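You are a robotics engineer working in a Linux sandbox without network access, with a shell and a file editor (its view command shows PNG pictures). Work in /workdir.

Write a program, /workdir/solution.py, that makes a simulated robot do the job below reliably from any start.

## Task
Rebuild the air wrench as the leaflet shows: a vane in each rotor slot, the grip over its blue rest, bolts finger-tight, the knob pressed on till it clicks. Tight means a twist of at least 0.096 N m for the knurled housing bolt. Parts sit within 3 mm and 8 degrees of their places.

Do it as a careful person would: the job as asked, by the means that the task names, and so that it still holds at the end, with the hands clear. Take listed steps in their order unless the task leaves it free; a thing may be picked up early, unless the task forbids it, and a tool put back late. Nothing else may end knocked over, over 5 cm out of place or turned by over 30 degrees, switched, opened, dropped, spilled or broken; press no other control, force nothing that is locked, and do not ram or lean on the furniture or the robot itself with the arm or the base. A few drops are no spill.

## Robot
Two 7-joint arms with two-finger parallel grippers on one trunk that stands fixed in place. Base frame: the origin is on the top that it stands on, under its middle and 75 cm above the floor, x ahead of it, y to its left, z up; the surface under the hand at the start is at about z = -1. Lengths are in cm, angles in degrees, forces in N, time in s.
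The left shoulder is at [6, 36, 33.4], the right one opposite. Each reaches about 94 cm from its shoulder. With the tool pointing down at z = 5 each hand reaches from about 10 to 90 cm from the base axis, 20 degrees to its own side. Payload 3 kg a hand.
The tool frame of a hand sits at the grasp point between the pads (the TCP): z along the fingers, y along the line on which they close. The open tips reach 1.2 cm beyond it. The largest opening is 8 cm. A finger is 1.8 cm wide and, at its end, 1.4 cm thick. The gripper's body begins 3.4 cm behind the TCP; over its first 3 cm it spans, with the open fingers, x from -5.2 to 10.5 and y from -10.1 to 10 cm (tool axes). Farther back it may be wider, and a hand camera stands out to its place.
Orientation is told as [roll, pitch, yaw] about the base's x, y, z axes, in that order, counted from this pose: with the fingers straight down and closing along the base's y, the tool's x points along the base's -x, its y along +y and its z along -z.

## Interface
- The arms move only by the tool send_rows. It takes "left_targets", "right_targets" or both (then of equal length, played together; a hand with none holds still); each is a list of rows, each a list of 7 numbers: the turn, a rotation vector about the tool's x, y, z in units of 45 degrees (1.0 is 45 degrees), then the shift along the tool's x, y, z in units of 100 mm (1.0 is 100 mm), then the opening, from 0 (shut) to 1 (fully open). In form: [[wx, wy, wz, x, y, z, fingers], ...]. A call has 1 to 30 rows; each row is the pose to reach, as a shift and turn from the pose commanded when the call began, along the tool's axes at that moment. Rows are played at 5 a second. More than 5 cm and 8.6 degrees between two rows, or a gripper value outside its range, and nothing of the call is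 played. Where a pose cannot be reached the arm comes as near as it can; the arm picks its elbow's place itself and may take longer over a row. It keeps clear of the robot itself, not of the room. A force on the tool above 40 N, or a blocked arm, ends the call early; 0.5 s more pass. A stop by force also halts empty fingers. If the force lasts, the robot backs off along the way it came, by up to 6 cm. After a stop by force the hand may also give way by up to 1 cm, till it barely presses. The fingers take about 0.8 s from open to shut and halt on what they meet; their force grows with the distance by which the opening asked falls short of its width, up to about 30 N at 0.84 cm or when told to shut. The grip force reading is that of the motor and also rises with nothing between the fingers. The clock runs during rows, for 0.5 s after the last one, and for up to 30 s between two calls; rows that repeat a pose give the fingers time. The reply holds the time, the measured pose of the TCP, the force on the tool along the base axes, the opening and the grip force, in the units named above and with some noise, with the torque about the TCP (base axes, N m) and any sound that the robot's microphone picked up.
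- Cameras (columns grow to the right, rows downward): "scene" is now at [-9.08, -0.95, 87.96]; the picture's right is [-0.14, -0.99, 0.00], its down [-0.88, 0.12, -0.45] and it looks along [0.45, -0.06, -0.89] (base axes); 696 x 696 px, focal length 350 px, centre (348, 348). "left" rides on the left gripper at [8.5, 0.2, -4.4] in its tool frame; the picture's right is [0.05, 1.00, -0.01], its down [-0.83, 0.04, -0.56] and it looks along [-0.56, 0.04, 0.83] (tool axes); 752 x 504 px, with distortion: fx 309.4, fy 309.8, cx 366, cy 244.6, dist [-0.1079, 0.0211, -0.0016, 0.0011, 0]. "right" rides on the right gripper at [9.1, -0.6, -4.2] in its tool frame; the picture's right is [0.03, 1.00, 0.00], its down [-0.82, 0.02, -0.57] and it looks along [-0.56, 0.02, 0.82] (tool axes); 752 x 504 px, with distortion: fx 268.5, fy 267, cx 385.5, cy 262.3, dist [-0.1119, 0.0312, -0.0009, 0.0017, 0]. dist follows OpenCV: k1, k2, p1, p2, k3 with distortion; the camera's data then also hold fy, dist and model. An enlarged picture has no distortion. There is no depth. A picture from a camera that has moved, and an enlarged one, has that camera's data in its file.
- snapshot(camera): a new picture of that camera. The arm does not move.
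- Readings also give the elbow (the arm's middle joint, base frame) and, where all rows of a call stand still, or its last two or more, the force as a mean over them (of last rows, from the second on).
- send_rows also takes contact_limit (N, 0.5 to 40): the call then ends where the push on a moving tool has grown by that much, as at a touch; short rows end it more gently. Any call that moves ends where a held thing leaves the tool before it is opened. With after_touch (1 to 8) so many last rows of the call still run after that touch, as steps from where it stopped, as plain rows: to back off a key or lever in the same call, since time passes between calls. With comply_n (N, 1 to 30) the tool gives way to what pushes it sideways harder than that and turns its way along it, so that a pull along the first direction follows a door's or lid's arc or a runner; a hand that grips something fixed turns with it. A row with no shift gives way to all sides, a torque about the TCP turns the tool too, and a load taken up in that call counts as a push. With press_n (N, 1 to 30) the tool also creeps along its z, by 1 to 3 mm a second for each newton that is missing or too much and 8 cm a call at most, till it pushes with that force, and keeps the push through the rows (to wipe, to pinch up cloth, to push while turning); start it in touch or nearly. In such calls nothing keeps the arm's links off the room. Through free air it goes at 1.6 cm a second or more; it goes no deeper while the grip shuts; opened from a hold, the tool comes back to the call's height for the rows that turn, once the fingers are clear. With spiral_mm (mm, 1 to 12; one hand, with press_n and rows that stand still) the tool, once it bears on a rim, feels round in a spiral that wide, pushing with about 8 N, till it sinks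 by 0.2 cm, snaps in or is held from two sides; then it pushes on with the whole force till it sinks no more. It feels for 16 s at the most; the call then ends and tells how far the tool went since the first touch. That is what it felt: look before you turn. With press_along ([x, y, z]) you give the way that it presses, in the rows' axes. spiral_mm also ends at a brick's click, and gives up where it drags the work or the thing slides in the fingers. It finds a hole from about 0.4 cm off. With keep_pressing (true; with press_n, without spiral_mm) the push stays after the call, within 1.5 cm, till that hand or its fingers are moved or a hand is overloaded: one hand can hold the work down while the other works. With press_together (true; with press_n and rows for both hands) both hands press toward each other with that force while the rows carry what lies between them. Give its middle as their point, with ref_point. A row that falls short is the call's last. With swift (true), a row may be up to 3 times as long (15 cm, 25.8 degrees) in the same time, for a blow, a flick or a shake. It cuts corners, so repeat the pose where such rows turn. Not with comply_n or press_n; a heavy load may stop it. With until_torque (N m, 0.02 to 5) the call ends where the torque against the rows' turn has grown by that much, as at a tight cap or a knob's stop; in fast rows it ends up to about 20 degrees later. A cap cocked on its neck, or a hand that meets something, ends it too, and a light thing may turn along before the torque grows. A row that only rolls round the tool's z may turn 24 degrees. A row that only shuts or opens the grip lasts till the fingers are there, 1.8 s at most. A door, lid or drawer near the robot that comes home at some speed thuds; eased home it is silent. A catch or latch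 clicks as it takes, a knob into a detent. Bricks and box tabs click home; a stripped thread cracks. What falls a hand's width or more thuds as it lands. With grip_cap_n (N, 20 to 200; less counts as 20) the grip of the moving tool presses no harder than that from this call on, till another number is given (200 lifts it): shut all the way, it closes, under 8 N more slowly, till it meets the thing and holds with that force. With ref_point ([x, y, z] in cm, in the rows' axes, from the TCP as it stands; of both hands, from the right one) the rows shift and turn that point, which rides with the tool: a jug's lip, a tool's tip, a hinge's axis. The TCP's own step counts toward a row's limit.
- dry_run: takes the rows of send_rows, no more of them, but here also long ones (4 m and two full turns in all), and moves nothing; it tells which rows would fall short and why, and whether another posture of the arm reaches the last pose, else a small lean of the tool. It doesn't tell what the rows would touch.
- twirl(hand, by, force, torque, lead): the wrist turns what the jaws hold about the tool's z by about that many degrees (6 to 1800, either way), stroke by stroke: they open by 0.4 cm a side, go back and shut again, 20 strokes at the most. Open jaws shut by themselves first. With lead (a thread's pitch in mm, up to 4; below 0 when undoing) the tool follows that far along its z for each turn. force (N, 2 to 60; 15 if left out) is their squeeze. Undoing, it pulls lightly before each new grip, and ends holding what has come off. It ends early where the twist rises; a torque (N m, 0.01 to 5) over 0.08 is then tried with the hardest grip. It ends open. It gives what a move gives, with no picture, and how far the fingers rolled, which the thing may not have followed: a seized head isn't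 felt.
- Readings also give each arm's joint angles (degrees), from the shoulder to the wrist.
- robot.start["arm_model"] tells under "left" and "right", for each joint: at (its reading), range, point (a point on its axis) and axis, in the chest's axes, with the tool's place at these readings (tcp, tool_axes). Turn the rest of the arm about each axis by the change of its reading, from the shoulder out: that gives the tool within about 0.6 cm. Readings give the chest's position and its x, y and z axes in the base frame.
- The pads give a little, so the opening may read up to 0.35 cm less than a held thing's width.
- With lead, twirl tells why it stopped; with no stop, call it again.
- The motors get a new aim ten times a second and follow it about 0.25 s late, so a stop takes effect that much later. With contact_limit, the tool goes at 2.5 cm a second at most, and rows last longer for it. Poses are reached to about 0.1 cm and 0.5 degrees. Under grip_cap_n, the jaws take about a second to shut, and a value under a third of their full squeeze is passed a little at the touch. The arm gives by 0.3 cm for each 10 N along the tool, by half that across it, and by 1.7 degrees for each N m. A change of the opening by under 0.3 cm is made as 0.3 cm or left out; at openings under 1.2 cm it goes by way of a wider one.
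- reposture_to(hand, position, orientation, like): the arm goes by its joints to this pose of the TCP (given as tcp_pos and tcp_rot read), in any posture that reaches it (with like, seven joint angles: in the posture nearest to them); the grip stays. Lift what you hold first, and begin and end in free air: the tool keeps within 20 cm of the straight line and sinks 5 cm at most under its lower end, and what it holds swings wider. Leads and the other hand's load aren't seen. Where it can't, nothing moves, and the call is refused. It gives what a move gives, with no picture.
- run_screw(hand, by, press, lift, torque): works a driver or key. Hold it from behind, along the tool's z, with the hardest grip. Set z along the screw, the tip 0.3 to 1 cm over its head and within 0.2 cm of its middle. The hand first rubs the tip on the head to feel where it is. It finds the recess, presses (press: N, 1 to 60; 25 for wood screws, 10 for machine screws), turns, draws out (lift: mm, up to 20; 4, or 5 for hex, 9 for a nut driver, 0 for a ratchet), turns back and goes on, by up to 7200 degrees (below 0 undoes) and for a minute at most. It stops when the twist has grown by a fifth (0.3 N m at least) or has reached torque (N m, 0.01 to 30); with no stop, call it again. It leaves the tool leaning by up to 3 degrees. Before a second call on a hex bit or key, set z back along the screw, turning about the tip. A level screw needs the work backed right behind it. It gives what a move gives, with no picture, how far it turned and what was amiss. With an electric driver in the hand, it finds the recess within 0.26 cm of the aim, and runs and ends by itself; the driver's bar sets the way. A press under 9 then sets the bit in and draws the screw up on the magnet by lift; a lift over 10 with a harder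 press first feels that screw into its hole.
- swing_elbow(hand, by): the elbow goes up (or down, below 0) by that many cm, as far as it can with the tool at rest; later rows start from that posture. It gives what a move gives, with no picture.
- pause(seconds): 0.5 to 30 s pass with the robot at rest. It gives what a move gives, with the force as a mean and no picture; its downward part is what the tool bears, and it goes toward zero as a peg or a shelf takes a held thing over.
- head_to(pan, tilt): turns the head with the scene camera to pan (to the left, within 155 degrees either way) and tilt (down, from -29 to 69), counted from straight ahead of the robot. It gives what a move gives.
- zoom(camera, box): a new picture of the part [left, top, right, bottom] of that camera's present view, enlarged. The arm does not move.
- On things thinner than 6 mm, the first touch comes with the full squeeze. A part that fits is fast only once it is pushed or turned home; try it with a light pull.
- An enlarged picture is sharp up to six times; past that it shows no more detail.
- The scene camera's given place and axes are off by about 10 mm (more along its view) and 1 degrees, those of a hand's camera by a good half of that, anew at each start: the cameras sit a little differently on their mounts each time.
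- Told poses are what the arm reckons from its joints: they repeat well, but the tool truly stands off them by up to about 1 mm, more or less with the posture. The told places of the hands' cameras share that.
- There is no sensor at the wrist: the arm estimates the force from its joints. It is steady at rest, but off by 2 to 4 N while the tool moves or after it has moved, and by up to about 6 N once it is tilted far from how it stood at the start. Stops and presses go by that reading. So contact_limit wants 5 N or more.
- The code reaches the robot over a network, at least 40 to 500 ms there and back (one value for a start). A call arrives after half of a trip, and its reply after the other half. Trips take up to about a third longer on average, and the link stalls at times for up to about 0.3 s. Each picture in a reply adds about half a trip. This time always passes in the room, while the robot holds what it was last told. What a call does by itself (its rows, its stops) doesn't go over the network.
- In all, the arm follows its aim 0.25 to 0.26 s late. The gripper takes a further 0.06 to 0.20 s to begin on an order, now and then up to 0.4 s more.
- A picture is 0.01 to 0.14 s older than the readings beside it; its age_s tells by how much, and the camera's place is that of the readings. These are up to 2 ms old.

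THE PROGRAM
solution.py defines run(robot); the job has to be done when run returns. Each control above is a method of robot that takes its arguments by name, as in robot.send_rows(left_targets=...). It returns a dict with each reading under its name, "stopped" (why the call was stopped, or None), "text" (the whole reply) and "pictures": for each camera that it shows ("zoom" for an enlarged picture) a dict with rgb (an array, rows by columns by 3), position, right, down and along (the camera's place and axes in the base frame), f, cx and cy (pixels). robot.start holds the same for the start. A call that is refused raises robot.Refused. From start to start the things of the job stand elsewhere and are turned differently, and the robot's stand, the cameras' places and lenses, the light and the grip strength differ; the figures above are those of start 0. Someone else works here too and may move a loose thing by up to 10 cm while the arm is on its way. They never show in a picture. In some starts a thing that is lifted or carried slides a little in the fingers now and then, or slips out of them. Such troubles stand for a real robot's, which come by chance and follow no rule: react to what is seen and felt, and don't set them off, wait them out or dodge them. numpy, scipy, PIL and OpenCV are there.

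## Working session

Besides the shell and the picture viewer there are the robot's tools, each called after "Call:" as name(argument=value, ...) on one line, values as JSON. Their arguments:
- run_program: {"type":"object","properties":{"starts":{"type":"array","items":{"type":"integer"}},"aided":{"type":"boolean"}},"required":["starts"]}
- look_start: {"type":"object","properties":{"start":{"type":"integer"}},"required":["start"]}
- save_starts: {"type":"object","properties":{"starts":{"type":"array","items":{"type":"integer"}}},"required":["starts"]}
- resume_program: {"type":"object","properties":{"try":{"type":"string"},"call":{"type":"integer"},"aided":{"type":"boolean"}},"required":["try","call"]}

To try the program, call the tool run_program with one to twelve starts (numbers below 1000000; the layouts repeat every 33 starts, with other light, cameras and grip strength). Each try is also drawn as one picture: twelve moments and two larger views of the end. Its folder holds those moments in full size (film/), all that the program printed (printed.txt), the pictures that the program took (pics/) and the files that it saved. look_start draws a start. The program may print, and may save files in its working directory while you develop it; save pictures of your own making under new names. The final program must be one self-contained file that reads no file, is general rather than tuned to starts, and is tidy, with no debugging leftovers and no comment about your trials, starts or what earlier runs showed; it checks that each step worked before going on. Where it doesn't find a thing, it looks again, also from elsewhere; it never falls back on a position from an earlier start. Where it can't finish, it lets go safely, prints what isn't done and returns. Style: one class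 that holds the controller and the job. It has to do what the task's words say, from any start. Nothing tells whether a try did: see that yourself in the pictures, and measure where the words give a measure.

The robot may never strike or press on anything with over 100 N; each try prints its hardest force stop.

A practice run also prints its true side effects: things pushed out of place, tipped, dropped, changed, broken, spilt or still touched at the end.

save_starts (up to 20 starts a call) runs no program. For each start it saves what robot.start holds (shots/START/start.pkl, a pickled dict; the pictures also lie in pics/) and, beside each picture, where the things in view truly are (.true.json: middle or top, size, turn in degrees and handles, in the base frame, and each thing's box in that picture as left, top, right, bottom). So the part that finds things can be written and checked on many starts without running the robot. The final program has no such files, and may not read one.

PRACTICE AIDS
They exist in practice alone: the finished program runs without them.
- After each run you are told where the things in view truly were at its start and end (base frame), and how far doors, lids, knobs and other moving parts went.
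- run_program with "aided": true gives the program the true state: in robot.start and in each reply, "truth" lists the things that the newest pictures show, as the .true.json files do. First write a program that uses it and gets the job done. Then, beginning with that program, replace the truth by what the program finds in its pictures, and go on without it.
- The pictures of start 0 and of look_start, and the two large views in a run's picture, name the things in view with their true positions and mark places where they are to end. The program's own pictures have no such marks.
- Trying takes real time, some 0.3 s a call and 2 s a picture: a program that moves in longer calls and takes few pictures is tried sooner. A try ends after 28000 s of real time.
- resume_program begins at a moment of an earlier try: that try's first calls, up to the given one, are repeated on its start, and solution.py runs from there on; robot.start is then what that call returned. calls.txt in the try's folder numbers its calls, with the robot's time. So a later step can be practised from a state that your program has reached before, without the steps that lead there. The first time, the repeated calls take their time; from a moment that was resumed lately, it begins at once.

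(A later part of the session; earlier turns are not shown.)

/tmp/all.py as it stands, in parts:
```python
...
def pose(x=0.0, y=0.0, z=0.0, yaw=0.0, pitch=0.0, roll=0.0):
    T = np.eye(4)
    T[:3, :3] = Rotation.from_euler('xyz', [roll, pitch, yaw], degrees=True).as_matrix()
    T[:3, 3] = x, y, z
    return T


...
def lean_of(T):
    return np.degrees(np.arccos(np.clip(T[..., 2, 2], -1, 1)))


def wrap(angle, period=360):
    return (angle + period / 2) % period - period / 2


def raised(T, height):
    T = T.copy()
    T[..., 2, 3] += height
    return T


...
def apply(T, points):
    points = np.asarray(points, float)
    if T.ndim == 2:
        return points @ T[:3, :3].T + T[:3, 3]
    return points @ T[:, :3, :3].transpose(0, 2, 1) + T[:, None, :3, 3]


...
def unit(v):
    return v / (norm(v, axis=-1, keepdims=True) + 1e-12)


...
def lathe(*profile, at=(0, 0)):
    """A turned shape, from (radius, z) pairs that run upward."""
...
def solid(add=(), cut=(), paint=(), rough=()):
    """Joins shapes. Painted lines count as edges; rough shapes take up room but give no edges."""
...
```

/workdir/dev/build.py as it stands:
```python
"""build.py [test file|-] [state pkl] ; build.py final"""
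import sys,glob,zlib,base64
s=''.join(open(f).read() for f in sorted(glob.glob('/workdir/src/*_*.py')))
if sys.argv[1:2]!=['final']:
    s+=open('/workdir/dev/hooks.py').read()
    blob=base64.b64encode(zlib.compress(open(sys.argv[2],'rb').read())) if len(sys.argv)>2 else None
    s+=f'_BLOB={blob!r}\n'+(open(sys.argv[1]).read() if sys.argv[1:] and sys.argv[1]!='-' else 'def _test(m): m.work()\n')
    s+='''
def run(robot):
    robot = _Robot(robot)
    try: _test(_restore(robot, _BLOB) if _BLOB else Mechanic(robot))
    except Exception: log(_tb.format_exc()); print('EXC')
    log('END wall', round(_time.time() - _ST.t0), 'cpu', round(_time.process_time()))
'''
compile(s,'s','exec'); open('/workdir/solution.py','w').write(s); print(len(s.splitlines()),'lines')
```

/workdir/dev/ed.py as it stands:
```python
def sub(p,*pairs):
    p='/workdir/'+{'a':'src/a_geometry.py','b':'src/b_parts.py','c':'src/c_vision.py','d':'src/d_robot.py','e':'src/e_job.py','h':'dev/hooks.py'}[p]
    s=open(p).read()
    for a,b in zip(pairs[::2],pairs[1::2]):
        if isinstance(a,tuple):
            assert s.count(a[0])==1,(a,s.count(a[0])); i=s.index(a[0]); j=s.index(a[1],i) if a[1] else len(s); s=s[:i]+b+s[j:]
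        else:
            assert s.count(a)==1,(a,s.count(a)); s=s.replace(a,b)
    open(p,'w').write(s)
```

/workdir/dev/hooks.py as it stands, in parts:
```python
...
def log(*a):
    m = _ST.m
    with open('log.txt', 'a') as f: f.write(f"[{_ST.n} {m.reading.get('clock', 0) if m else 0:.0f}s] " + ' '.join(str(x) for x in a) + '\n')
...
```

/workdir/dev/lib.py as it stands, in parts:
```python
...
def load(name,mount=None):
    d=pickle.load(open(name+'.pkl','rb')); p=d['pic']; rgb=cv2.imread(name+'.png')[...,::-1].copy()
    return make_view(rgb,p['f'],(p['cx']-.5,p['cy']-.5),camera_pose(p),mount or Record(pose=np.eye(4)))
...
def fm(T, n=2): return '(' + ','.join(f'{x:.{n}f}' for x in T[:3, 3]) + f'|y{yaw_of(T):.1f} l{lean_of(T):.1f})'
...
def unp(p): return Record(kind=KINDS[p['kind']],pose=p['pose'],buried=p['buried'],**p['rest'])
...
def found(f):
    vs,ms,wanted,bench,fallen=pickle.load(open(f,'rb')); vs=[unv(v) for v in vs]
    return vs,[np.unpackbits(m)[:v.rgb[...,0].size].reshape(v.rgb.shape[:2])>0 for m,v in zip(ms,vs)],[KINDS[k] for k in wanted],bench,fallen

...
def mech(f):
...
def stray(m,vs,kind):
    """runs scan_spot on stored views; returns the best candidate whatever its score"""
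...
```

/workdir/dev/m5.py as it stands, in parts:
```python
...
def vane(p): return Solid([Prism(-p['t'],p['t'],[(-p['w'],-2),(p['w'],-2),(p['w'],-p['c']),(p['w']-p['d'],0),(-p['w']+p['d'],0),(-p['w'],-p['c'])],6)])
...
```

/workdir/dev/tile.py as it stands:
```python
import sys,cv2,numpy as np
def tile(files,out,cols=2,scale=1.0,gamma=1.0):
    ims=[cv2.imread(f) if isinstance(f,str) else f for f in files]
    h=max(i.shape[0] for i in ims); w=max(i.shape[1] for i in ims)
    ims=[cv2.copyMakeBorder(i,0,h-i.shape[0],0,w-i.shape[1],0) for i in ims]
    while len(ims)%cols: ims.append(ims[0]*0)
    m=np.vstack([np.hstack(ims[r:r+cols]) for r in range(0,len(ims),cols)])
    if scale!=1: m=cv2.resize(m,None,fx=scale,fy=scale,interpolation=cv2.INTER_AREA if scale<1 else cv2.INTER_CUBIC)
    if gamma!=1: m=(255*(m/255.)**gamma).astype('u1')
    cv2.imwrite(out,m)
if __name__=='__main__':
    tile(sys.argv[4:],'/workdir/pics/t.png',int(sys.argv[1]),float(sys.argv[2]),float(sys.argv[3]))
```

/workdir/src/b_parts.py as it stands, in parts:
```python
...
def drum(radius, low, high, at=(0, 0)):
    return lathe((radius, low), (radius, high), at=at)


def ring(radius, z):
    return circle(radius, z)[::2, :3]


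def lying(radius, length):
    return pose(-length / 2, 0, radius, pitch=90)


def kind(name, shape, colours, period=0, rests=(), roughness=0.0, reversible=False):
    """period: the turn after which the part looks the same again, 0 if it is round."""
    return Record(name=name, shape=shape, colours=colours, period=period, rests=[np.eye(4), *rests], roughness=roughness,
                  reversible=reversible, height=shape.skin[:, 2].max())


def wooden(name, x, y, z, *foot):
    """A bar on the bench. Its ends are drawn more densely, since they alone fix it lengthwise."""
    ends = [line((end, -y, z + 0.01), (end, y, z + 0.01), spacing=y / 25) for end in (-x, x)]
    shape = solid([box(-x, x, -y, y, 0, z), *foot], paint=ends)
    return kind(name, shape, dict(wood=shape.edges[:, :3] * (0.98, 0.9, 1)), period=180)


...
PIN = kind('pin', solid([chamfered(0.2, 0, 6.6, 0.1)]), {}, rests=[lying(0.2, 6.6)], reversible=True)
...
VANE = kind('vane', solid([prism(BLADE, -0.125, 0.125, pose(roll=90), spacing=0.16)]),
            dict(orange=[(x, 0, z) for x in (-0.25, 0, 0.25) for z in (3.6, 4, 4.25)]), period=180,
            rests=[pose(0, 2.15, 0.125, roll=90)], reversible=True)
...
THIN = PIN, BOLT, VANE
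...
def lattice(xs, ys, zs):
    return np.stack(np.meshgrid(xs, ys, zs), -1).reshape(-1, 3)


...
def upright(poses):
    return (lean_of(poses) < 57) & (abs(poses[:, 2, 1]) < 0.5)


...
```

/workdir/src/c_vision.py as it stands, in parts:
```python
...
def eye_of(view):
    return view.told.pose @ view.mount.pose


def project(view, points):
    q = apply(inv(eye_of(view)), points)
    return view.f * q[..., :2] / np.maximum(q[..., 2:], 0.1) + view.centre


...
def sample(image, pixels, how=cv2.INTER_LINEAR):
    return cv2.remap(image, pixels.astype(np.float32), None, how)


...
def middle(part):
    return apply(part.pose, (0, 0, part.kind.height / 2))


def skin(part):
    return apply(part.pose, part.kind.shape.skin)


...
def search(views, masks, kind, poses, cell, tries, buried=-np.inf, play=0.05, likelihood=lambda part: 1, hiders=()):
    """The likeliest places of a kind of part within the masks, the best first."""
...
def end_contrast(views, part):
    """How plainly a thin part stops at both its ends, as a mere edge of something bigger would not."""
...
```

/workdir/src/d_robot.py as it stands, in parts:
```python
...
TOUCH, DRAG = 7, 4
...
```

View /workdir/pics/t.png

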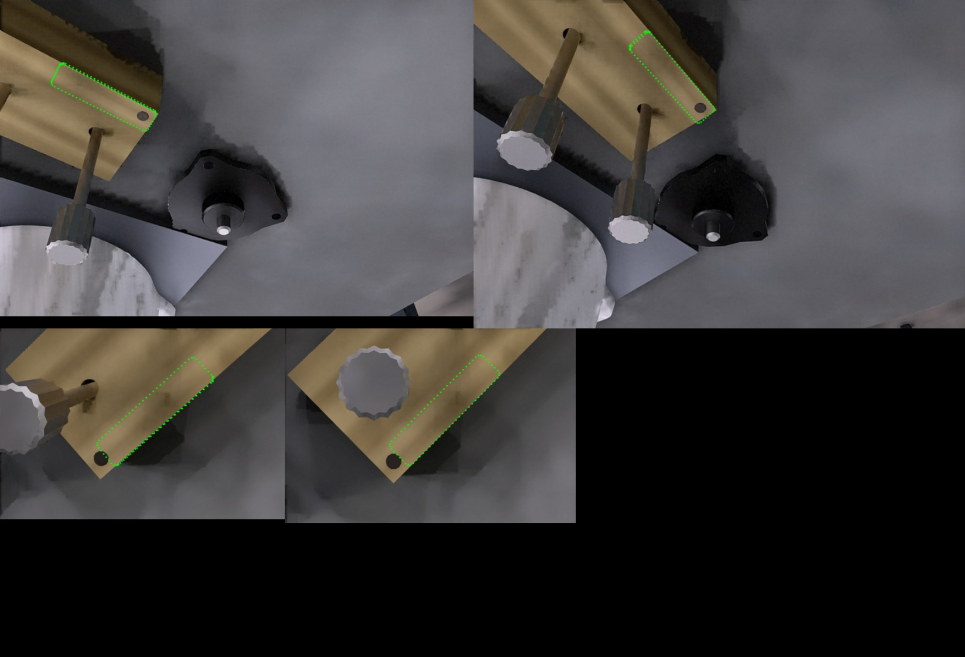

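```bash
cd /workdir/dev; export OMP_NUM_THREADS=1 OPENBLAS_NUM_THREADS=1; grep "^\[1233\|^\[1127" ../runs/036_start1/log.txt | cut -c1-420; grep -h "out of reach" ../runs/03[1-5]*/log.txt | sed 's/.*(row [0-9]*: //' | cut -c1-40 | sort | uniq -c; cat > t28.py <<'EOF'
from lib import *
def hsv(v,P): 
    h=cv2.cvtColor((sample(v.rgb,project(v,P)[None])+np.float32(6))/np.float32(v.grey),cv2.COLOR_RGB2HSV)[0]; h[:,0]=wrap(h[:,0]); return np.median(h,0)
for d in sorted(glob.glob('../runs/03[12]_start*')):
    out=[]; wood=[]
    if not glob.glob(d+'/s00*'): continue
    m=mech(d+'/s00*')
    for f in sorted(glob.glob(d+'/c*.pkl')):
        vs,p,_=pickle.load(open(f,'rb'))
        if p['kind']!='vane': continue
        p=unp(p)
        for v in map(unv,vs):
            out.append(hsv(v,apply(p.pose,lattice((-.2,0,.2),0,(3,3.4,3.8)))))
            if lean_of(p.pose)<10: wood.append(hsv(v,apply(p.pose,lattice((-.5,0,.5),(-.9,.9),1.8))))
    if out:
        out=np.array(out); wood=np.array(wood)
        print(d[8:],'vane hue',np.percentile(out[:,0],(0,50,100)).round(),'sat',np.percentile(out[:,1],(0,50)).round(2),'wood hue',np.percentile(wood[:,0],(0,50,100)).round(),'sat',np.percentile(wood[:,1],(50,100)).round(2))
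EOF
python3 t28.py
```

```text
[1127 2060s]    send_rows left {'contact_limit': 14} [40.82, 45.94, 0.76] F [-0.3, -1.7, 2.1] gap 7.98 stopped in row 2 (left hand): the force on the tool passed its limit at 40 N (the readings are from after the  
[1233 2244s]    send_rows left {} [35.76, -4.68, 14.0] F [0.9, -0.6, -0.7] gap 0.86 None {'left hand out of reach, approached as far as the arm can': 'row 1 (row 1: joint 6 at its end (1 is at the shoulder); short by 0.3 cm and 0.0 degrees)'}
      5 joint 1, 7 at its end (1 is at the shoul
      2 joint 6 at its end (1 is at the shoulder
031_start0 vane hue [15. 18. 20.] sat [0.56 0.63] wood hue [33. 41. 43.] sat [0.3  0.36]
031_start1 vane hue [15. 17. 18.] sat [0.68 0.72] wood hue [12. 31. 34.] sat [0.29 0.41]
031_start4 vane hue [14. 16. 21.] sat [0.59 0.68] wood hue [10. 13. 14.] sat [0.38 0.42]
031_start5 vane hue [ 9. 10. 12.] sat [0.47 0.53] wood hue [ 2. 17. 24.] sat [0.14 0.32]
031_start6 vane hue [25. 26. 30.] sat [0.62 0.72] wood hue [18. 24. 27.] sat [0.39 0.41]
031_start7 vane hue [ 6. 14. 17.] sat [0.44 0.57] wood hue [18. 36. 39.] sat [0.25 0.46]
031_start8 vane hue [15. 17. 21.] sat [0.47 0.55] wood hue [ 8. 14. 16.] sat [0.26 0.37]
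032_start1 vane hue [15. 17. 18.] sat [0.68 0.74] wood hue [24. 31. 35.] sat [0.29 0.42]
032_start10 vane hue [18. 19. 22.] sat [0.66 0.71] wood hue [22. 23. 33.] sat [0.38 0.4 ]
032_start11 vane hue [-0. 28. 34.] sat [0.15 0.67] wood hue [ 3. 11. 15.] sat [0.28 0.39]
032_start12 vane hue [18. 27. 42.] sat [0.11 0.79] wood hue [18. 35. 45.] sat [0.31 0.42]
032_start13 vane hue [17. 19. 21.] sat [0.69 0.75] wood hue [25. 27. 34.] sat [0.39 0.44]
032_start14 vane hue [22. 27. 29.] sat [0.78 0.84] wood hue [30. 35. 44.] sat [0.35 0.39]
032_start2 vane hue [ 9. 26. 36.] sat [0.28 0.66] wood hue [ 8. 12. 13.] sat [0.3  0.32]
032_start3 vane hue [ 20.  23. 164.] sat [0.05 0.78] wood hue [ 29.  33. 164.] sat [0.3  0.43]
032_start7 vane hue [ 7. 15. 17.] sat [0.46 0.64] wood hue [31. 36. 39.] sat [0.43 0.46]
032_start9 vane hue [20. 24. 33.] sat [0.43 0.61] wood hue [19. 21. 33.] sat [0.34 0.37]
```

```bash
cd /workdir/dev; export OMP_NUM_THREADS=1 OPENBLAS_NUM_THREADS=1; cat > e12.py <<'EOF'
from ed import sub
sub('a', ("def kind(name, shape", "def wooden("), '''def kind(name, shape, colours, period=0, rests=(), brinks=(), roughness=0.0, reversible=False):
    """period: the turn after which the part looks the same again, 0 if it is round.

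    rests: how it may lie when it is not upright. brinks: poses on edge from which it falls upright.
    """
    return Record(name=name, shape=shape, colours=colours, period=period, rests=[np.eye(4), *rests], brinks=brinks,
                  roughness=roughness, reversible=reversible, height=shape.skin[:, 2].max())


''',
"rests=[pose(z=2.73, pitch=77)]", "rests=[pose(z=1.6, roll=180)], brinks=[pose(z=2.73, pitch=77)]",
"rests=[pose(z=3.2, pitch=-70)]", "brinks=[pose(z=3.2, pitch=-70)]",
("KNOB = kind(", "THIN = PIN"), """KNOB = kind('knob', solid([lathe((1.173, 0), (1.173, 1.43), (1.03, 1.6))], [drum(0.42, 0, 1)]),
            dict(red=[*ring(0.7, 1.6), *ring(0.2, 1.6)]), rests=[lying(1.2, 1.6), pose(z=1.6, roll=180)], roughness=0.2)
""")
sub('c', "def find_stray(", '''def flank_contrast(views, vane):
    """How much redder a vane is than what lies on either side of it, as a mere strip of wood would not be."""
    spine, gains = apply(vane.pose, lattice(0, 0, np.linspace(0.4, 3.9, 12))), []
    for view in views:
        aside = 0.8 * unit(np.cross(vane.pose[:3, 2], eye_of(view)[:3, 3] - middle(vane)))
        rgb = (sample(view.rgb, project(view, np.array([spine - aside, spine, spine + aside]))) + 6.0) / view.grey
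        left, own, right = np.median(rgb[..., 0] / rgb.sum(2), 1)
        gains.append(own - max(left, right))
    return np.mean(gains)


def plainness(views, part):
    ends = end_contrast(views, part) / 40 if part.kind in THIN else 1
    return np.clip(min(ends, flank_contrast(views, part) / 0.05 if part.kind is VANE else 1), 0, 1)


def find_stray(''',
"""play=play,
                        likelihood=lambda part: likelihood(part) * (min(end_contrast(views, part) / 40, 1) if kind in THIN else 1))""",
"play=play, likelihood=lambda part: likelihood(part) * plainness(views, part))",
"        if lean_of(rest) > 45:\n", "        if 45 < lean_of(rest) < 135:\n",
"        if lean_of(part.pose) < 45:\n            find_turn", "        if abs(part.pose[2, 2]) > 0.7:\n            find_turn")
sub('e', "        for rest in kind.rests[int(wobbly):]:\n", "        for rest in [*kind.rests[int(wobbly):1], *(kind.brinks or kind.rests[1:2])]:\n",
"""                        return True
        return False

    def set_down""", """                        self.tried_ways = []
                        return True
        return False

    def set_down""",
"relief, load)[0], put]", "relief, load)[0], put, raised(put, -1)]",
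"pace=0.4, contact_limit=2 * TOUCH", "pace=0.25, contact_limit=2 * TOUCH")
EOF
python3 e12.py; cat > t29.py <<'EOF'
from lib import *
for f in sys.argv[1:]:
    vs,ms,wanted,bench,st=found(f); m=mech(st); t=time.time()
    for p in stray(m,vs,wanted[0]): print(f[8:],p.kind.name,fm(p.pose),'%.2f'%p.score,p.supports.round(2),'%.0f %.3f'%(end_contrast(vs,p),flank_contrast(vs,p)),'%.0fs'%(time.time()-t))
EOF
python3 t29.py ../runs/035*/g0861.pkl ../runs/036*/g{0792,0903}.pkl ../runs/034_start1/g0122.pkl & python3 t29.py ../runs/036*/g{0964,1065,1177,1184}.pkl ../runs/034_start1/g0119.pkl; wait
```

```text
Traceback (most recent call last):
  File "/workdir/dev/e12.py", line 2, in <module>
    sub('a', ("def kind(name, shape", "def wooden("), '''def kind(name, shape, colours, period=0, rests=(), brinks=(), roughness=0.0, reversible=False):
    ~~~^^^^^^^^^^^^^^^^^^^^^^^^^^^^^^^^^^^^^^^^^^^^^^^^^^^^^^^^^^^^^^^^^^^^^^^^^^^^^^^^^^^^^^^^^^^^^^^^^^^^^^^^^^^^^^^^^^^^^^^^^^^^^^^^^^^^^^^^^^^^^^^^^
  File "/workdir/dev/ed.py", line 6, in sub
    assert s.count(a[0])==1,(a,s.count(a[0])); i=s.index(a[0]); j=s.index(a[1],i) if a[1] else len(s); s=s[:i]+b+s[j:]
           ^^^^^^^^^^^^^^^^
AssertionError: (('def kind(name, shape', 'def wooden('), 0)
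Traceback (most recent call last):
  File "/workdir/dev/t29.py", line 4, in <module>
    for p in stray(m,vs,wanted[0]): print(f[8:],p.kind.name,fm(p.pose),'%.2f'%p.score,p.supports.round(2),'%.0f %.3f'%(end_contrast(vs,p),flank_contrast(vs,p)),'%.0fs'%(time.time()-t))
                                                                                                                                          ^^^^^^^^^^^^^^
NameError: name 'flank_contrast' is not defined. Did you mean: 'end_contrast'?
Traceback (most recent call last):
  File "/workdir/dev/t29.py", line 4, in <module>
    for p in stray(m,vs,wanted[0]): print(f[8:],p.kind.name,fm(p.pose),'%.2f'%p.score,p.supports.round(2),'%.0f %.3f'%(end_contrast(vs,p),flank_contrast(vs,p)),'%.0fs'%(time.time()-t))
                                                                                                                                          ^^^^^^^^^^^^^^
NameError: name 'flank_contrast' is not defined. Did you mean: 'end_contrast'?
```

```bash
cd /workdir/dev; export OMP_NUM_THREADS=1 OPENBLAS_NUM_THREADS=1; sed -i "s/^sub('a', /sub('b', /" e12.py; python3 e12.py 2>&1 | tail -3; python3 t29.py ../runs/035*/g0861.pkl ../runs/036*/g{0792,0903}.pkl ../runs/034_start1/g0122.pkl & python3 t29.py ../runs/036*/g{0964,1065,1177,1184}.pkl ../runs/034_start1/g0119.pkl; wait
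```

```text
036_start1/g0964.pkl vane (35.30,-1.46,0.24|y173.3 l89.5) 0.65 [0.61 0.7 ] 130 0.437 17s
036_start1/g1065.pkl vane (34.38,4.55,0.19|y-11.0 l89.9) 0.71 [0.75 0.67] 157 0.260 22s
036_start1/g1177.pkl vane (29.15,9.79,-0.71|y87.7 l41.7) 0.16 [0.24 0.58] 19 0.022 57s
036_start1/g1184.pkl vane (44.00,44.47,-0.55|y1.4 l90.0) 0.68 [0.66 0.71] 103 0.252 3s
034_start1/g0119.pkl knob (44.23,-6.39,-0.72|y51.4 l0.3) 0.38 [0.41 0.35] 6 0.024 7s
035_start15/g0861.pkl vane (31.23,8.24,0.15|y-8.4 l90.9) 0.52 [0.45 0.6 ] 102 0.236 45s
036_start1/g0792.pkl vane (26.08,-31.33,2.05|y68.2 l71.1) 0.09 [0.12 0.57] 16 0.017 27s
036_start1/g0903.pkl vane (35.60,0.94,0.20|y7.4 l38.0) 0.53 [0.77 0.36] 114 0.366 38s
034_start1/g0122.pkl cover (19.12,-42.96,-0.73|y41.1 l0.2) 0.52 [0.61] 0 0.004 2s
```

```bash
cd /workdir/dev; python3 -c "
from ed import sub
sub('c','/ 0.05 if part.kind is VANE','/ 0.08 if part.kind is VANE')"; python3 build.py x9.py
```

```text
2165 lines
```

Call:
run_program(starts=[5,9,13,14,16,17,18,19])

```text
start 5: the program ran to its end; ended at 4672 s after 2460 calls; force stops 5, the hardest at 53 N; side effects: none; picture: runs/037_start5/film.png
truly, at the start (base frame, cm): motor bearing middle [13.5, 6.0, -0.5], turned -5.0 degrees; brass front plate middle [30.4, -10.1, -0.5], turned 8.0 degrees; slotted rotor middle [43.2, 16.7, 3.2], turned 178.0 degrees; dark motor cylinder middle [32.3, 32.5, 1.3], turned -61.0 degrees; silver rear plate middle [45.7, -8.9, -0.1], turned 35.0 degrees; motor bearing middle [4.2, 17.9, -0.5], turned -68.0 degrees; teal wrench housing middle [31.6, -31.9, 1.9], turned -70.0 degrees; black back cover middle [28.9, 48.0, 0.4], turned -30.0 degrees; knurled housing bolt middle [22.1, -23.4, 4.0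], turned -88.0 degrees; knurled housing bolt middle [22.2, -27.4, 4.0], turned -88.0 degrees; knurled housing bolt middle [22.4, -31.4, 4.0], turned -88.0 degrees; red power knob middle [42.2, 6.3, -0.1], turned 107.0 degrees; leaflet middle [60.8, 14.0, 12.5], turned -87.0 degrees
truly, at the end (base frame, cm): brass front plate middle [32.1, 0.5, 5.3], turned -88.0 degrees; slotted rotor middle [32.1, 0.5, 7.6], turned 89.0 degrees; dark motor cylinder middle [32.1, 0.5, 7.9], turned -88.0 degrees; silver rear plate middle [32.1, 0.5, 10.9], turned -86.0 degrees; motor bearing middle [32.1, 0.6, 11.3], turned -48.0 degrees; teal wrench housing middle [38.7, -21.5, 2.1], turned -103.0 degrees; black back cover middle [28.9, 48.0, 0.4], turned -30.0 degrees; knurled housing bolt middle [22.1, -23.4, 4.0], turned -88.0 degrees; knurled housing bolt middle [22.2, -27.4, 4.0], turned -88.0 degrees; knurled housing bolt middle [22.4, -31.4, 4.0], turned -88.0 degrees; red power knob middle [56.1, -21.9, -0.1], turned 5.0 degrees
EXC

start 9: the program ran to its end; ended at 3884 s after 2204 calls; force stops 1, the hardest at 40 N; side effects: wrench cover was dropped, not set down; picture: runs/037_start9/film.png
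truly, at the start (base frame, cm): motor bearing middle [43.6, 7.6, 0.4], turned -84.0 degrees; brass front plate middle [43.3, -0.8, 0.4], turned 132.0 degrees; slotted rotor middle [20.7, -31.2, 4.0], turned 125.0 degrees; dark motor cylinder middle [35.8, 16.0, 2.2], turned 59.0 degrees; silver rear plate middle [23.5, 7.4, 0.8], turned 115.0 degrees; motor bearing middle [10.7, 18.0, 0.4], turned 148.0 degrees; teal wrench housing middle [45.9, -43.2, 3.3], turned -48.0 degrees; black back cover middle [49.3, -22.2, 1.3], turned -29.0 degrees; knurled housing bolt middle [29.6, -44.4, 4.9], turned -83.0 degrees; knurled housing bolt middle [30.0, -48.4, 4.9], turned -83.0 degrees; knurled housing bolt middle [30.5, -52.4, 4.9], turned -83.0 degrees; red power knob middle [39.9, 21.8, 0.8], turned 160.0 degrees; leaflet middle [65.2, -13.7, 13.8], turned -86.0 degrees
truly, at the end (base frame, cm): motor bearing middle [37.6, -19.7, 5.4], turned -118.0 degrees; brass front plate middle [37.6, -19.7, 6.2], turned -83.0 degrees; silver rear plate middle [37.5, -19.7, 11.8], turned -81.0 degrees; motor bearing middle [37.6, -19.6, 12.2], turned 157.0 degrees; teal wrench housing middle [36.9, -13.5, 9.3], turned -84.0 degrees; black back cover middle [51.3, -18.5, 1.1], turned 179.0 degrees; knurled housing bolt middle [29.6, -44.4, 4.9], turned -83.0 degrees; knurled housing bolt middle [30.0, -48.4, 4.9], turned -83.0 degrees; knurled housing bolt middle [30.5, -52.4, 4.9], turned -83.0 degrees; red power knob middle [39.9, 21.8, 0.8], turned 160.0 degrees; leaflet middle [65.4, -13.7, 13.8], turned -86.0 degrees
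EXC

start 13: the program ran to its end; ended at 4015 s after 2087 calls; force stops 0; side effects: none; picture: runs/037_start13/film.png
truly, at the start (base frame, cm): motor bearing middle [15.8, 13.5, -0.5], turned -96.0 degrees; brass front plate middle [46.5, 6.4, -0.5], turned -143.0 degrees; slotted rotor middle [48.0, -15.1, 3.2], turned 64.0 degrees; dark motor cylinder middle [43.0, 32.2, 1.3], turned -117.0 degrees; silver rear plate middle [32.3, 7.4, -0.1], turned -49.0 degrees; motor bearing middle [41.7, 10.1, -0.5], turned -131.0 degrees; teal wrench housing middle [42.0, -36.1, 2.4], turned -96.0 degrees; black back cover middle [54.1, -44.0, 0.4], turned 85.0 degrees; knurled housing bolt middle [27.9, -39.1, 4.0], turned -87.0 degrees; knurled housing bolt middle [28.1, -43.1, 4.0], turned -87.0 degrees; knurled housing bolt middle [28.3, -47.1, 4.0], turned -87.0 degrees; red power knob middle [56.8, 10.3, -0.1], turned -23.0 degrees; leaflet middle [65.7, -12.8, 12.0], turned -85.0 degrees
truly, at the end (base frame, cm): motor bearing middle [15.8, 13.5, -0.5], turned -96.0 degrees; dowel pin middle [55.8, 21.7, -0.7], turned 126.0 degrees; brass front plate middle [46.5, 6.4, -0.5], turned -143.0 degrees; slotted rotor middle [48.0, -15.1, 3.2], turned 64.0 degrees; dark motor cylinder middle [43.0, 32.2, 1.3], turned -117.0 degrees; rotor vane middle [25.0, -3.4, 1.8], turned 3.0 degrees; rotor vane middle [25.1, -6.9, 1.8], turned 3.0 degrees; silver rear plate middle [32.3, 7.4, -0.1], turned -49.0 degrees; motor bearing middle [37.5, -15.0, 4.5], turned -173.0 degrees; teal wrench housing middle [42.0, -36.1, 2.4], turned -96.0 degrees; black back cover middle [54.1, -44.0, 0.4], turned 85.0 degrees; knurled housing bolt middle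 [27.9, -39.1, 4.0], turned -87.0 degrees; knurled housing bolt middle [28.1, -43.1, 4.0], turned -87.0 degrees; knurled housing bolt middle [28.3, -47.1, 4.0], turned -87.0 degrees; red power knob middle [56.0, 20.0, -0.1], turned -4.0 degrees; leaflet middle [65.7, -12.8, 12.0], turned -85.0 degrees
EXC

start 14: the program ran to its end; ended at 3465 s after 1633 calls; force stops 0; side effects: none; picture: runs/037_start14/film.png
truly, at the start (base frame, cm): motor bearing middle [29.6, 16.4, -0.2], turned 175.0 degrees; brass front plate middle [17.6, -2.2, -0.2], turned -64.0 degrees; slotted rotor middle [30.8, -5.8, 3.4], turned 125.0 degrees; dark motor cylinder middle [41.9, 17.4, 1.6], turned 29.0 degrees; silver rear plate middle [63.9, -26.7, 0.2], turned 63.0 degrees; motor bearing middle [13.0, 21.5, -0.2], turned -121.0 degrees; teal wrench housing middle [34.2, -27.3, 2.7], turned -103.0 degrees; black back cover middle [41.2, 42.6, 0.7], turned -48.0 degrees; knurled housing bolt middle [24.7, -29.8, 4.3], turned -95.0 degrees; knurled housing bolt middle [24.4, -33.8, 4.3], turned -95.0 degrees; knurled housing bolt middle [24.1, -37.8, 4.3], turned -95.0 degrees; red power knob middle [49.9, 27.1, 0.2], turned -20.0 degrees; leaflet middle [58.0, -0.5, 12.0], turned -98.0 degrees
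truly, at the end (base frame, cm): motor bearing middle [37.5, -7.2, 4.8], turned -158.0 degrees; brass front plate middle [30.9, 0.5, 0.2], turned -49.0 degrees; slotted rotor middle [49.9, -35.9, 3.4], turned -30.0 degrees; dark motor cylinder middle [58.0, 40.0, 1.6], turned 120.0 degrees; rotor vane middle [26.2, 2.5, 2.1], turned -5.0 degrees; rotor vane middle [26.0, -0.9, 2.1], turned -5.0 degrees; silver rear plate middle [63.9, -26.7, 0.2], turned 63.0 degrees; teal wrench housing middle [34.2, -27.3, 2.7], turned -103.0 degrees; black back cover middle [41.2, 42.6, 0.7], turned -48.0 degrees; knurled housing bolt middle [24.7, -29.8, 4.3], turned -95.0 degrees; knurled housing bolt middle [24.4, -33.8, 4.3], turned -95.0 degrees; knurled housing bolt middle [24.1, -37.8, 4.3], turned -95.0 degrees; red power knob middle [49.9, 27.1, 0.2], turned -20.0 degrees; leaflet middle [58.0, -0.5, 12.0], turned -98.0 degrees
EXC

start 16: the program ran to its end; ended at 3266 s after 1722 calls; force stops 1, the hardest at 51 N; side effects: none; picture: runs/037_start16/film.png
truly, at the start (base frame, cm): motor bearing middle [14.3, 8.1, 0.1], turned -96.0 degrees; brass front plate middle [32.7, 45.5, 0.1], turned -24.0 degrees; slotted rotor middle [46.0, -8.0, 3.8], turned -33.0 degrees; dark motor cylinder middle [28.5, 31.6, 1.9], turned 151.0 degrees; silver rear plate middle [8.6, 14.1, 0.5], turned -167.0 degrees; motor bearing middle [33.1, 21.8, 0.1], turned 87.0 degrees; teal wrench housing middle [34.7, -25.2, 3.0], turned -109.0 degrees; black back cover middle [50.9, -28.0, 1.0], turned -82.0 degrees; knurled housing bolt middle [26.6, -23.2, 4.6], turned -89.0 degrees; knurled housing bolt middle [26.7, -27.2, 4.6], turned -89.0 degrees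; knurled housing bolt middle [26.8, -31.2, 4.6], turned -89.0 degrees; red power knob middle [45.9, 1.7, 0.5], turned -36.0 degrees; leaflet middle [62.5, 4.6, 12.2], turned -87.0 degrees
truly, at the end (base frame, cm): motor bearing middle [36.8, 0.7, 11.9], turned -105.0 degrees; brass front plate middle [36.8, 0.7, 5.9], turned -87.0 degrees; dark motor cylinder middle [36.9, 0.7, 8.5], turned -87.0 degrees; silver rear plate middle [36.8, 0.7, 11.5], turned -85.0 degrees; motor bearing middle [35.0, 6.0, 0.9], turned 92.0 degrees; teal wrench housing middle [39.1, -32.1, 2.7], turned -93.0 degrees; black back cover middle [50.9, -28.5, 1.0], turned -79.0 degrees; knurled housing bolt middle [26.6, -23.2, 4.6], turned -89.0 degrees; knurled housing bolt middle [26.7, -27.2, 4.6], turned -89.0 degrees; knurled housing bolt middle [26.5, -31.1, 4.6], turned -83.0 degrees; red power knob middle [45.9, 1.7, 0.5], turned -36.0 degrees; leaflet middle [62.5, 4.6, 12.2], turned -87.0 degrees
EXC

start 17: the program ran to its end; ended at 2702 s after 1321 calls; force stops 2, the hardest at 43 N; side effects: none; picture: runs/037_start17/film.png
truly, at the start (base frame, cm): motor bearing middle [43.0, 6.0, -0.5], turned -92.0 degrees; brass front plate middle [29.3, 46.4, -0.5], turned 32.0 degrees; slotted rotor middle [52.9, -21.0, 3.1], turned -33.0 degrees; dark motor cylinder middle [42.4, 32.5, 1.3], turned 98.0 degrees; silver rear plate middle [15.2, 4.8, -0.1], turned -40.0 degrees; motor bearing middle [27.7, 10.6, -0.5], turned 70.0 degrees; teal wrench housing middle [29.9, -39.0, 1.9], turned 83.0 degrees; black back cover middle [49.7, -32.6, 0.4], turned 108.0 degrees; knurled housing bolt middle [23.2, -22.6, 4.0], turned -94.0 degrees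; knurled housing bolt middle [23.0, -26.6, 4.0], turned -94.0 degrees; knurled housing bolt middle [22.7, -30.6, 4.0], turned -94.0 degrees; red power knob middle [16.6, 33.9, -0.1], turned -84.0 degrees; leaflet middle [59.1, 9.3, 12.2], turned -85.0 degrees
truly, at the end (base frame, cm): motor bearing middle [35.7, 0.2, 4.8], turned 107.0 degrees; brass front plate middle [29.3, 46.4, -0.5], turned 32.0 degrees; slotted rotor middle [52.9, -21.0, 3.1], turned -33.0 degrees; dark motor cylinder middle [42.4, 32.5, 1.3], turned 98.0 degrees; silver rear plate middle [15.2, 4.8, -0.1], turned -40.0 degrees; motor bearing middle [37.2, 0.0, 5.5], turned -83.0 degrees; teal wrench housing middle [29.9, -39.0, 1.9], turned 83.0 degrees; black back cover middle [49.7, -32.6, 0.4], turned 108.0 degrees; knurled housing bolt middle [23.2, -22.6, 4.0], turned -94.0 degrees; knurled housing bolt middle [23.0, -26.6, 4.0], turned -94.0 degrees; knurled housing bolt middle [22.7, -30.6, 4.0], turned -94.0 degrees; red power knob middle [16.6, 33.9, -0.1], turned -84.0 degrees
EXC

start 18: the program ran to its end; ended at 1347 s after 631 calls; force stops 1, the hardest at 40 N; side effects: none; picture: runs/037_start18/film.png
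truly, at the start (base frame, cm): motor bearing middle [20.8, 25.6, 0.0], turned -46.0 degrees; brass front plate middle [41.0, 16.8, 0.0], turned -103.0 degrees; slotted rotor middle [37.2, -10.0, 1.6], turned -60.0 degrees; dark motor cylinder middle [44.2, 28.3, 1.8], turned -62.0 degrees; silver rear plate middle [47.1, 6.6, 0.4], turned 11.0 degrees; motor bearing middle [39.8, 42.9, 0.0], turned 17.0 degrees; teal wrench housing middle [38.4, -21.9, 2.9], turned -92.0 degrees; black back cover middle [61.7, -22.7, 0.9], turned 147.0 degrees; knurled housing bolt middle [26.3, -23.1, 4.5], turned -91.0 degrees; knurled housing bolt middle [26.3, -27.1, 4.5], turned -91.0 degrees; knurled housing bolt middle [26.2, -31.1, 4.5], turned -91.0 degrees; red power knob middle [31.1, 0.4, 0.4], turned -17.0 degrees; leaflet middle [65.1, 6.4, 13.0], turned -97.0 degrees
truly, at the end (base frame, cm): motor bearing middle [37.7, 0.3, 5.0], turned -65.0 degrees; dowel pin middle [37.7, -2.1, 7.9], turned -63.0 degrees; brass front plate middle [42.0, 5.3, 0.8], turned 175.0 degrees; slotted rotor middle [51.7, -37.9, 1.6], turned 46.0 degrees; dark motor cylinder middle [44.2, 28.3, 1.8], turned -62.0 degrees; silver rear plate middle [47.1, 6.6, 0.4], turned 12.0 degrees; motor bearing middle [39.8, 42.9, 0.0], turned 17.0 degrees; teal wrench housing middle [38.5, -22.0, 2.9], turned -94.0 degrees; black back cover middle [61.7, -22.7, 0.9], turned 147.0 degrees; knurled housing bolt middle [26.3, -23.1, 4.5], turned -91.0 degrees; knurled housing bolt middle [26.3, -27.1, 4.5], turned -91.0 degrees; knurled housing bolt middle [26.2, -31.1, 4.5], turned -91.0 degrees; red power knob middle [31.1, 0.4, 0.4], turned -17.0 degrees; leaflet middle [65.1, 6.4, 13.0],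 turned -97.0 degrees
EXC

start 19: the program ran to its end; ended at 2049 s after 1316 calls; force stops 1, the hardest at 40 N; side effects: wrench rotor is still touched; picture: runs/037_start19/film.png
truly, at the start (base frame, cm): motor bearing middle [30.5, 7.9, 0.2], turned 31.0 degrees; brass front plate middle [48.5, 31.0, 0.2], turned -45.0 degrees; slotted rotor middle [18.3, -42.1, 3.8], turned -63.0 degrees; dark motor cylinder middle [13.5, 17.5, 2.0], turned -51.0 degrees; silver rear plate middle [9.4, -6.8, 0.6], turned 148.0 degrees; motor bearing middle [25.0, 16.1, 0.2], turned -142.0 degrees; teal wrench housing middle [32.6, -35.5, 2.6], turned -85.0 degrees; black back cover middle [42.9, -35.9, 1.1], turned -84.0 degrees; knurled housing bolt middle [26.2, -33.8, 4.7], turned -86.0 degrees; knurled housing bolt middle [26.5, -37.7, 4.7], turned -86.0 degrees; knurled housing bolt middle [26.8, -41.7, 4.7], turned -86.0 degrees; red power knob middle [38.2, 6.8, 0.6], turned -85.0 degrees; leaflet middle [58.0, -2.5, 14.1], turned -77.0 degrees
truly, at the end (base frame, cm): dowel pin middle [35.3, -11.6, 8.0], turned -40.0 degrees; brass front plate middle [35.3, -9.4, 6.0], turned -86.0 degrees; slotted rotor middle [35.3, -9.6, 14.2], turned -145.0 degrees; dark motor cylinder middle [13.5, 17.5, 2.0], turned -51.0 degrees; rotor vane middle [22.9, -5.1, 2.5], turned 4.0 degrees; rotor vane middle [23.2, -8.6, 2.5], turned 4.0 degrees; rotor vane middle [23.4, -12.1, 2.5], turned 4.0 degrees; silver rear plate middle [9.4, -6.8, 0.6], turned 148.0 degrees; teal wrench housing middle [58.5, -46.3, 2.6], turned 176.0 degrees; black back cover middle [42.9, -35.9, 1.1], turned -84.0 degrees; knurled housing bolt middle [26.2,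 -33.8, 4.7], turned -86.0 degrees; knurled housing bolt middle [26.5, -37.7, 4.7], turned -86.0 degrees; knurled housing bolt middle [26.8, -41.7, 4.7], turned -86.0 degrees; red power knob middle [44.1, 46.0, 0.6], turned -165.0 degrees; leaflet middle [58.0, -2.5, 14.1], turned -77.0 degrees
EXC
```

```bash
cd /workdir/dev; cat > tr <<'EOF'
#!/usr/bin/env python3
"""tr RUNPREFIX: per step, the sequence of troubles"""
import sys,glob,re,itertools
for d in sorted(glob.glob(f'/workdir/runs/{sys.argv[1]}*'),key=lambda d:int(d.split('start')[-1])):
    steps={}; step='init'; L=open(d+'/log.txt').read().splitlines()
    for l in L:
        if '=====' in l: w=l.split('=====')[1].split('wall')[0].split(); step=w[0][:4]+(w[-1] if w[-1].isdigit() else '')
        n=l[1:].split()[0] if l.startswith('[') else ''
        e=None
        if 'INJECTED' in l: e='INJ'+re.search(r'\(.*?\|',l)[0][:-1]+')'
        elif 'held thing left' in l: e='SLIP'
        elif 'passed its limit' in l: e='F'+re.search(r'limit at (\d+)',l)[1]
        elif 'ASIDE' in l: e='aside-'+l.split('ASIDE ')[1][:4]
        elif 'NOTE scan' in l: e='scan'
        elif 'NOT SEATED' in l and 'housing' not in l: e='unseated'
        elif 'TROUBLE' in l:
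            e=next((v for k,v in {'not in the fingers':'lost','drawn into':'drag','not where':'refuted','been moved':'moved','get round':'blocked','no way':'noway','not go in':'noentry','not at its seat':'notatseat','sit right':'nosit','made out':'unclear','cannot carry':'posture','did not get to':'noreach','set down':'nosetdown','its slot':'noslot'}.items() if k in l),l[-60:])
        elif l.startswith('RuntimeError'): e='FAIL '+l[14:]
        if e: steps.setdefault(step,[]).append((e,n))
    print('##',d.split('/')[-1],step,L[-1])
    for s,v in steps.items():
        print('  ',s,'@'+v[0][1],' '.join(k+(f'*{c}' if (c:=len(list(g)))>1 else '') for k,g in itertools.groupby(e for e,_ in v))[:420])
EOF
chmod +x tr; ./tr 037
```

```text
## 037_start5 hous13 [2459 4672s] END wall 7488 cpu 2164
   pin1 @193 INJ(1.6,-2.7,1.5) lost notatseat scan drag F40 scan aside-pin
   fron2 @518 unseated
   cyli4 @593 refuted INJ(-10.6,1.7,7.9) lost
   vane7 @822 INJ(-3.5,-8.5,0.8) lost scan*2
   vane10 @1065 INJ(-3.3,-2.8,7.2) lost scan drag scan aside-vane aside-knob aside-vane drag scan aside-vane
   bear12 @1451 noreach refuted unseated*2
   hous13 @1614 INJ(22.6,2.4,6.1) lost scan F40 F53 drag scan drag scan aside-hous drag scan drag scan drag scan drag scan aside-hous F40 drag scan aside-hous F40 drag scan aside-hous drag scan aside-hous drag scan aside-hous aside-knob aside-hous aside-knob aside-hous aside-knob aside-hous aside-knob noway aside-hous aside-knob aside-hous aside-knob aside-hous aside-knob aside-hous aside-knob noway aside-hous drag FAIL the housing 
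## 037_start9 cove14 [2204 3884s] END wall 5985 cpu 1467
   fron2 @239 INJ(-14.3,4.6,3.2) lost
   cyli4 @411 moved
   vane5 @517 INJ(3.0,-5.7,5.0) lost scan*2 refuted
   vane8 @789 INJ(-2.3,-2.0,8.0) lost noslot scan*2
   vane9 @927 aside-vane F40
   vane10 @1024 aside-vane
   rear11 @1136 INJ(-27.7,-8.8,-2.1) lost
   bear12 @1253 unseated*2
   cove14 @1365 INJ(1.0,4.5,8.3) lost scan*2 drag scan*2 drag scan*2 drag scan*2 aside-cove drag scan*2 drag scan*2 drag scan*2 drag scan*2 drag scan aside-cove drag scan*16 drag scan*2 drag scan*2 drag scan*2 drag FAIL the cover has been drawn into the open
## 037_start13 pin1 [2087 4015s] END wall 14542 cpu 10036
   pin1 @170 INJ(11.1,-4.6,1.4) lost scan aside-pin SLIP lost scan aside-pin aside-knob aside-pin aside-knob aside-pin aside-knob aside-pin aside-knob noway aside-pin aside-knob aside-pin aside-knob aside-pin aside-knob aside-pin aside-knob noway aside-pin aside-knob aside-pin aside-knob aside-pin aside-knob aside-pin aside-knob noway aside-pin aside-knob aside-pin aside-knob aside-pin aside-knob aside-pin aside-knob noway aside-
## 037_start14 fron2 [1633 3464s] END wall 4576 cpu 1205
   fron2 @256 INJ(-2.8,-8.3,3.5) lost scan*3 aside-fron aside-roto aside-fron drag scan refuted scan*7 aside-fron aside-cyli aside-fron drag scan aside-fron drag scan aside-fron aside-bear aside-fron drag scan*19 aside-fron drag scan*18 refuted scan*6 aside-fron refuted scan*8 aside-fron drag scan aside-fron drag scan*2 aside-fron drag scan aside-fron drag refuted FAIL the front plate is not where it was
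## 037_start16 hous13 [1722 3266s] END wall 4729 cpu 1108
   bear0 @113 INJ(-2.8,-0.8,3.2) lost
   fron2 @293 unseated F51
   roto3 @327 INJ(-0.0,0.0,6.5) lost
   vane6 @485 INJ(-0.0,-6.8,3.0) lost scan*2
   vane9 @709 INJ(-3.5,-3.0,6.4) lost scan drag scan drag scan*2 aside-vane
   vane10 @996 aside-vane
   bear12 @1156 INJ(-4.7,-8.6,7.2) lost
   hous13 @1247 blocked*9 posture blocked SLIP lost scan*2 drag scan*2 aside-hous aside-cove SLIP lost FAIL the cover is not in the fingers
## 037_start17 bear0 [1321 2702s] END wall 3176 cpu 620
   bear0 @133 INJ(-2.3,2.9,1.5) lost notatseat scan*5 unseated*3 nosit unseated*4 nosit unseated F40 unseated*2 F43 unseated nosit unseated drag scan*82 FAIL a bearing cannot be found
## 037_start18 fron2 [631 1346s] END wall 1910 cpu 446
   make @100 aside-roto
   fron2 @315 INJ(-1.7,0.4,7.8) lost notatseat drag*9 F40 drag*3 FAIL the front plate has been drawn into the open
## 037_start19 roto3 [1316 2042s] END wall 2999 cpu 549
   make @99 aside-knob blocked aside-knob
   bear0 @186 INJ(-5.4,-0.6,3.5) lost scan
   fron2 @395 F40
   roto3 @410 aside-roto aside-hous aside-roto drag scan*2 INJ(10.6,6.1,5.2) lost aside-roto noentry SLIP lost noentry*2 nosetdown*8 FAIL the rotor could not be set down
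```

```bash
cd /workdir/dev; cat > at <<'EOF'
#!/bin/bash
# at run call nlines [width]
./lg $1 ${4:-175} | grep -v find_parts | awk -v c=$2 '{n=substr($1,2)+0} n>=c{f=1} f' | sed 's/stopped in row [0-9]* ([a-z]* hand): //; s/the force on the tool //; s/  */ /g' | head -$3
EOF
chmod +x at; ./at 037_start16 1225 12; ./at 037_start16 1247 200 | grep "plan hous\|changed by" | head -22; ls ../runs/037_start16/o124*; python3 tile.py 1 0.6 1 ../runs/037_start16/o124*hous*.jpg
```

```text
[1232 2274s] squared fro(-0.01,-0.02,-0.30|y0.5 l0.0) rot(-0.05,-0.12,-1.61|y29.1 l0.1) cyl(-0.03,-0.02,0.50|y1.8 l0.0) rea(-0.03,-0.03,4.90|y4.2 l0.0)
[1237 2284s] plan housing (32.80,-31.08,-0.41|y10.9 l0.8) left cost 7.0 w0.72 pick (29.7,-31.4,6.7|y-79.1 l0.8) put (37.1,3.8,13.0|y-178.5 l0.0) lift 0.53
[1243 2295s] close True (32.64,-31.08,-0.33|y10.9 l0.0) chg (-0.16,0.03,0.08|0.2,0.7,-0.1) sup 0.55
[1246 2299s] still True (0.00,-0.02,-0.00|-0.0,-0.0,-0.0) sup 0.57
[1247 2299s] send_rows left {'contact_limit': 7} [29.62, -31.51, 10.69] F [0.5, -0.6, 3.1] gap 2.3 changed by as much as
[1247 2301s] TROUBLE LookupError('the fingers did not get round the housing')
[1265 2322s] ===== housing 13 wall 3133
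[1265 2322s] squared fro(-0.01,-0.02,-0.30|y0.5 l0.0) rot(-0.05,-0.12,-1.61|y29.1 l0.1) cyl(-0.03,-0.02,0.50|y1.8 l0.0) rea(-0.03,-0.03,4.90|y4.2 l0.0)
[1267 2322s] plan housing (32.78,-31.07,-0.37|y10.9 l0.7) left cost 8.3 w0.72 pick (29.6,-31.3,6.8|y100.9 l0.7) put (37.1,3.8,13.0|y1.5 l0.0) lift 0.53
[1275 2353s] close True (32.65,-31.06,-0.27|y10.7 l0.3) chg (-0.13,0.03,0.10|0.5,0.7,-0.2) sup 0.57
[1278 2356s] still True (-0.00,-0.02,0.00|-0.0,0.0,-0.0) sup 0.59
[1279 2356s] send_rows left {'contact_limit': 7} [29.56, -31.46, 10.66] F [0.2, 1.1, 2.5] gap 2.26 changed by as much as
[1247 2299s] send_rows left {'contact_limit': 7} [29.62, -31.51, 10.69] F [0.5, -0.6, 3.1] gap 2.3 changed by as much as
[1267 2322s] plan housing (32.78,-31.07,-0.37|y10.9 l0.7) left cost 8.3 w0.72 pick (29.6,-31.3,6.8|y100.9 l0.7) put (37.1,3.8,13.0|y1.5 l0.0) lift 0.53
[1279 2356s] send_rows left {'contact_limit': 7} [29.56, -31.46, 10.66] F [0.2, 1.1, 2.5] gap 2.26 changed by as much as
[1299 2382s] plan housing (32.80,-31.07,-0.40|y11.0 l0.7) left cost 7.0 w0.72 pick (29.7,-31.3,6.7|y-79.0 l0.7) put (37.1,3.8,13.0|y-178.5 l0.0) lift 0.53
[1310 2411s] send_rows left {'contact_limit': 7} [29.57, -31.44, 10.67] F [-0.5, -0.5, 1.6] gap 2.26 changed by as much 
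[1330 2436s] plan housing (32.80,-31.08,-0.41|y10.9 l0.8) left cost 8.3 w0.72 pick (29.7,-31.4,6.7|y100.9 l0.8) put (37.1,3.8,13.0|y1.5 l0.0) lift 0.53
[1342 2470s] send_rows left {'contact_limit': 7} [29.52, -31.43, 10.68] F [-0.3, 0.1, 3.0] gap 2.24 changed by as much a
[1363 2499s] plan housing (32.80,-31.08,-0.40|y10.9 l0.8) left cost 7.0 w0.72 pick (29.7,-31.3,6.7|y-79.1 l0.8) put (37.1,3.8,13.0|y-178.5 l0.0) lift 0.53
[1375 2534s] send_rows left {'contact_limit': 7} [29.62, -31.37, 10.69] F [0.7, 2.2, 8.6] gap 2.26 changed by as much as
[1396 2561s] plan housing (32.82,-31.08,-0.42|y10.9 l0.8) left cost 8.3 w0.72 pick (29.7,-31.4,6.7|y100.9 l0.8) put (37.1,3.8,13.0|y1.5 l0.0) lift 0.53
[1407 2592s] send_rows left {'contact_limit': 7} [29.67, -31.41, 10.65] F [1.2, 1.2, 2.5] gap 2.2 changed by as much as 
[1428 2622s] plan housing (32.81,-31.08,-0.40|y10.9 l0.8) left cost 7.0 w0.72 pick (29.7,-31.4,6.7|y-79.1 l0.8) put (37.1,3.8,13.0|y-178.5 l0.0) lift 0.53
[1439 2654s] send_rows left {'contact_limit': 7} [29.74, -31.41, 10.58] F [1.1, 1.5, 1.5] gap 2.22 changed by as much as
[1459 2677s] plan housing (32.81,-31.08,-0.42|y10.9 l0.8) left cost 8.3 w0.72 pick (29.7,-31.4,6.7|y100.9 l0.8) put (37.1,3.8,13.0|y1.5 l0.0) lift 0.53
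[1471 2711s] send_rows left {'contact_limit': 7} [29.76, -31.44, 8.66] F [1.4, 1.1, 2.6] gap 2.2 changed by as much as w
[1496 2739s] plan housing (32.80,-31.08,-0.40|y10.9 l0.8) left cost 7.0 w0.72 pick (29.7,-31.3,6.7|y-79.1 l0.8) put (37.1,3.8,13.0|y-178.5 l0.0) lift 0.53
[1507 2771s] send_rows left {'contact_limit': 7} [29.78, -31.26, 8.51] F [0.2, -0.8, 2.3] gap 2.24 changed by as much as
[1527 2794s] plan housing (32.81,-31.08,-0.43|y10.9 l0.8) right cost 14.4 w0.72 pick (29.8,-32.0,6.9|y-78.7 l54.9) put (36.5,3.7,13.2|y-178.5 l55.0) lift 0.55
[1555 2839s] plan housing (32.79,-31.07,-0.39|y10.9 l0.8) left cost 8.3 w0.72 pick (29.6,-31.3,6.7|y100.9 l0.8) put (37.1,3.8,13.0|y1.5 l0.0) lift 0.53
[1567 2873s] send_rows left {'contact_limit': 7} [29.75, -31.43, 8.54] F [2.1, -0.3, 0.9] gap 2.17 changed by as much as
[1590 2903s] plan housing (32.81,-31.08,-0.42|y10.9 l0.8) right cost 14.4 w0.72 pick (29.8,-32.0,6.9|y-78.7 l54.8) put (36.5,3.7,13.2|y-178.5 l55.0) lift 0.55
[1662 3100s] send_rows right {'contact_limit': 14} [42.93, -38.79, 8.39] F [-0.7, -1.3, 3.8] gap 7.96 changed by as muc
../runs/037_start16/o1243_closehousing.jpg
../runs/037_start16/o1246_stillhousing.jpg
```

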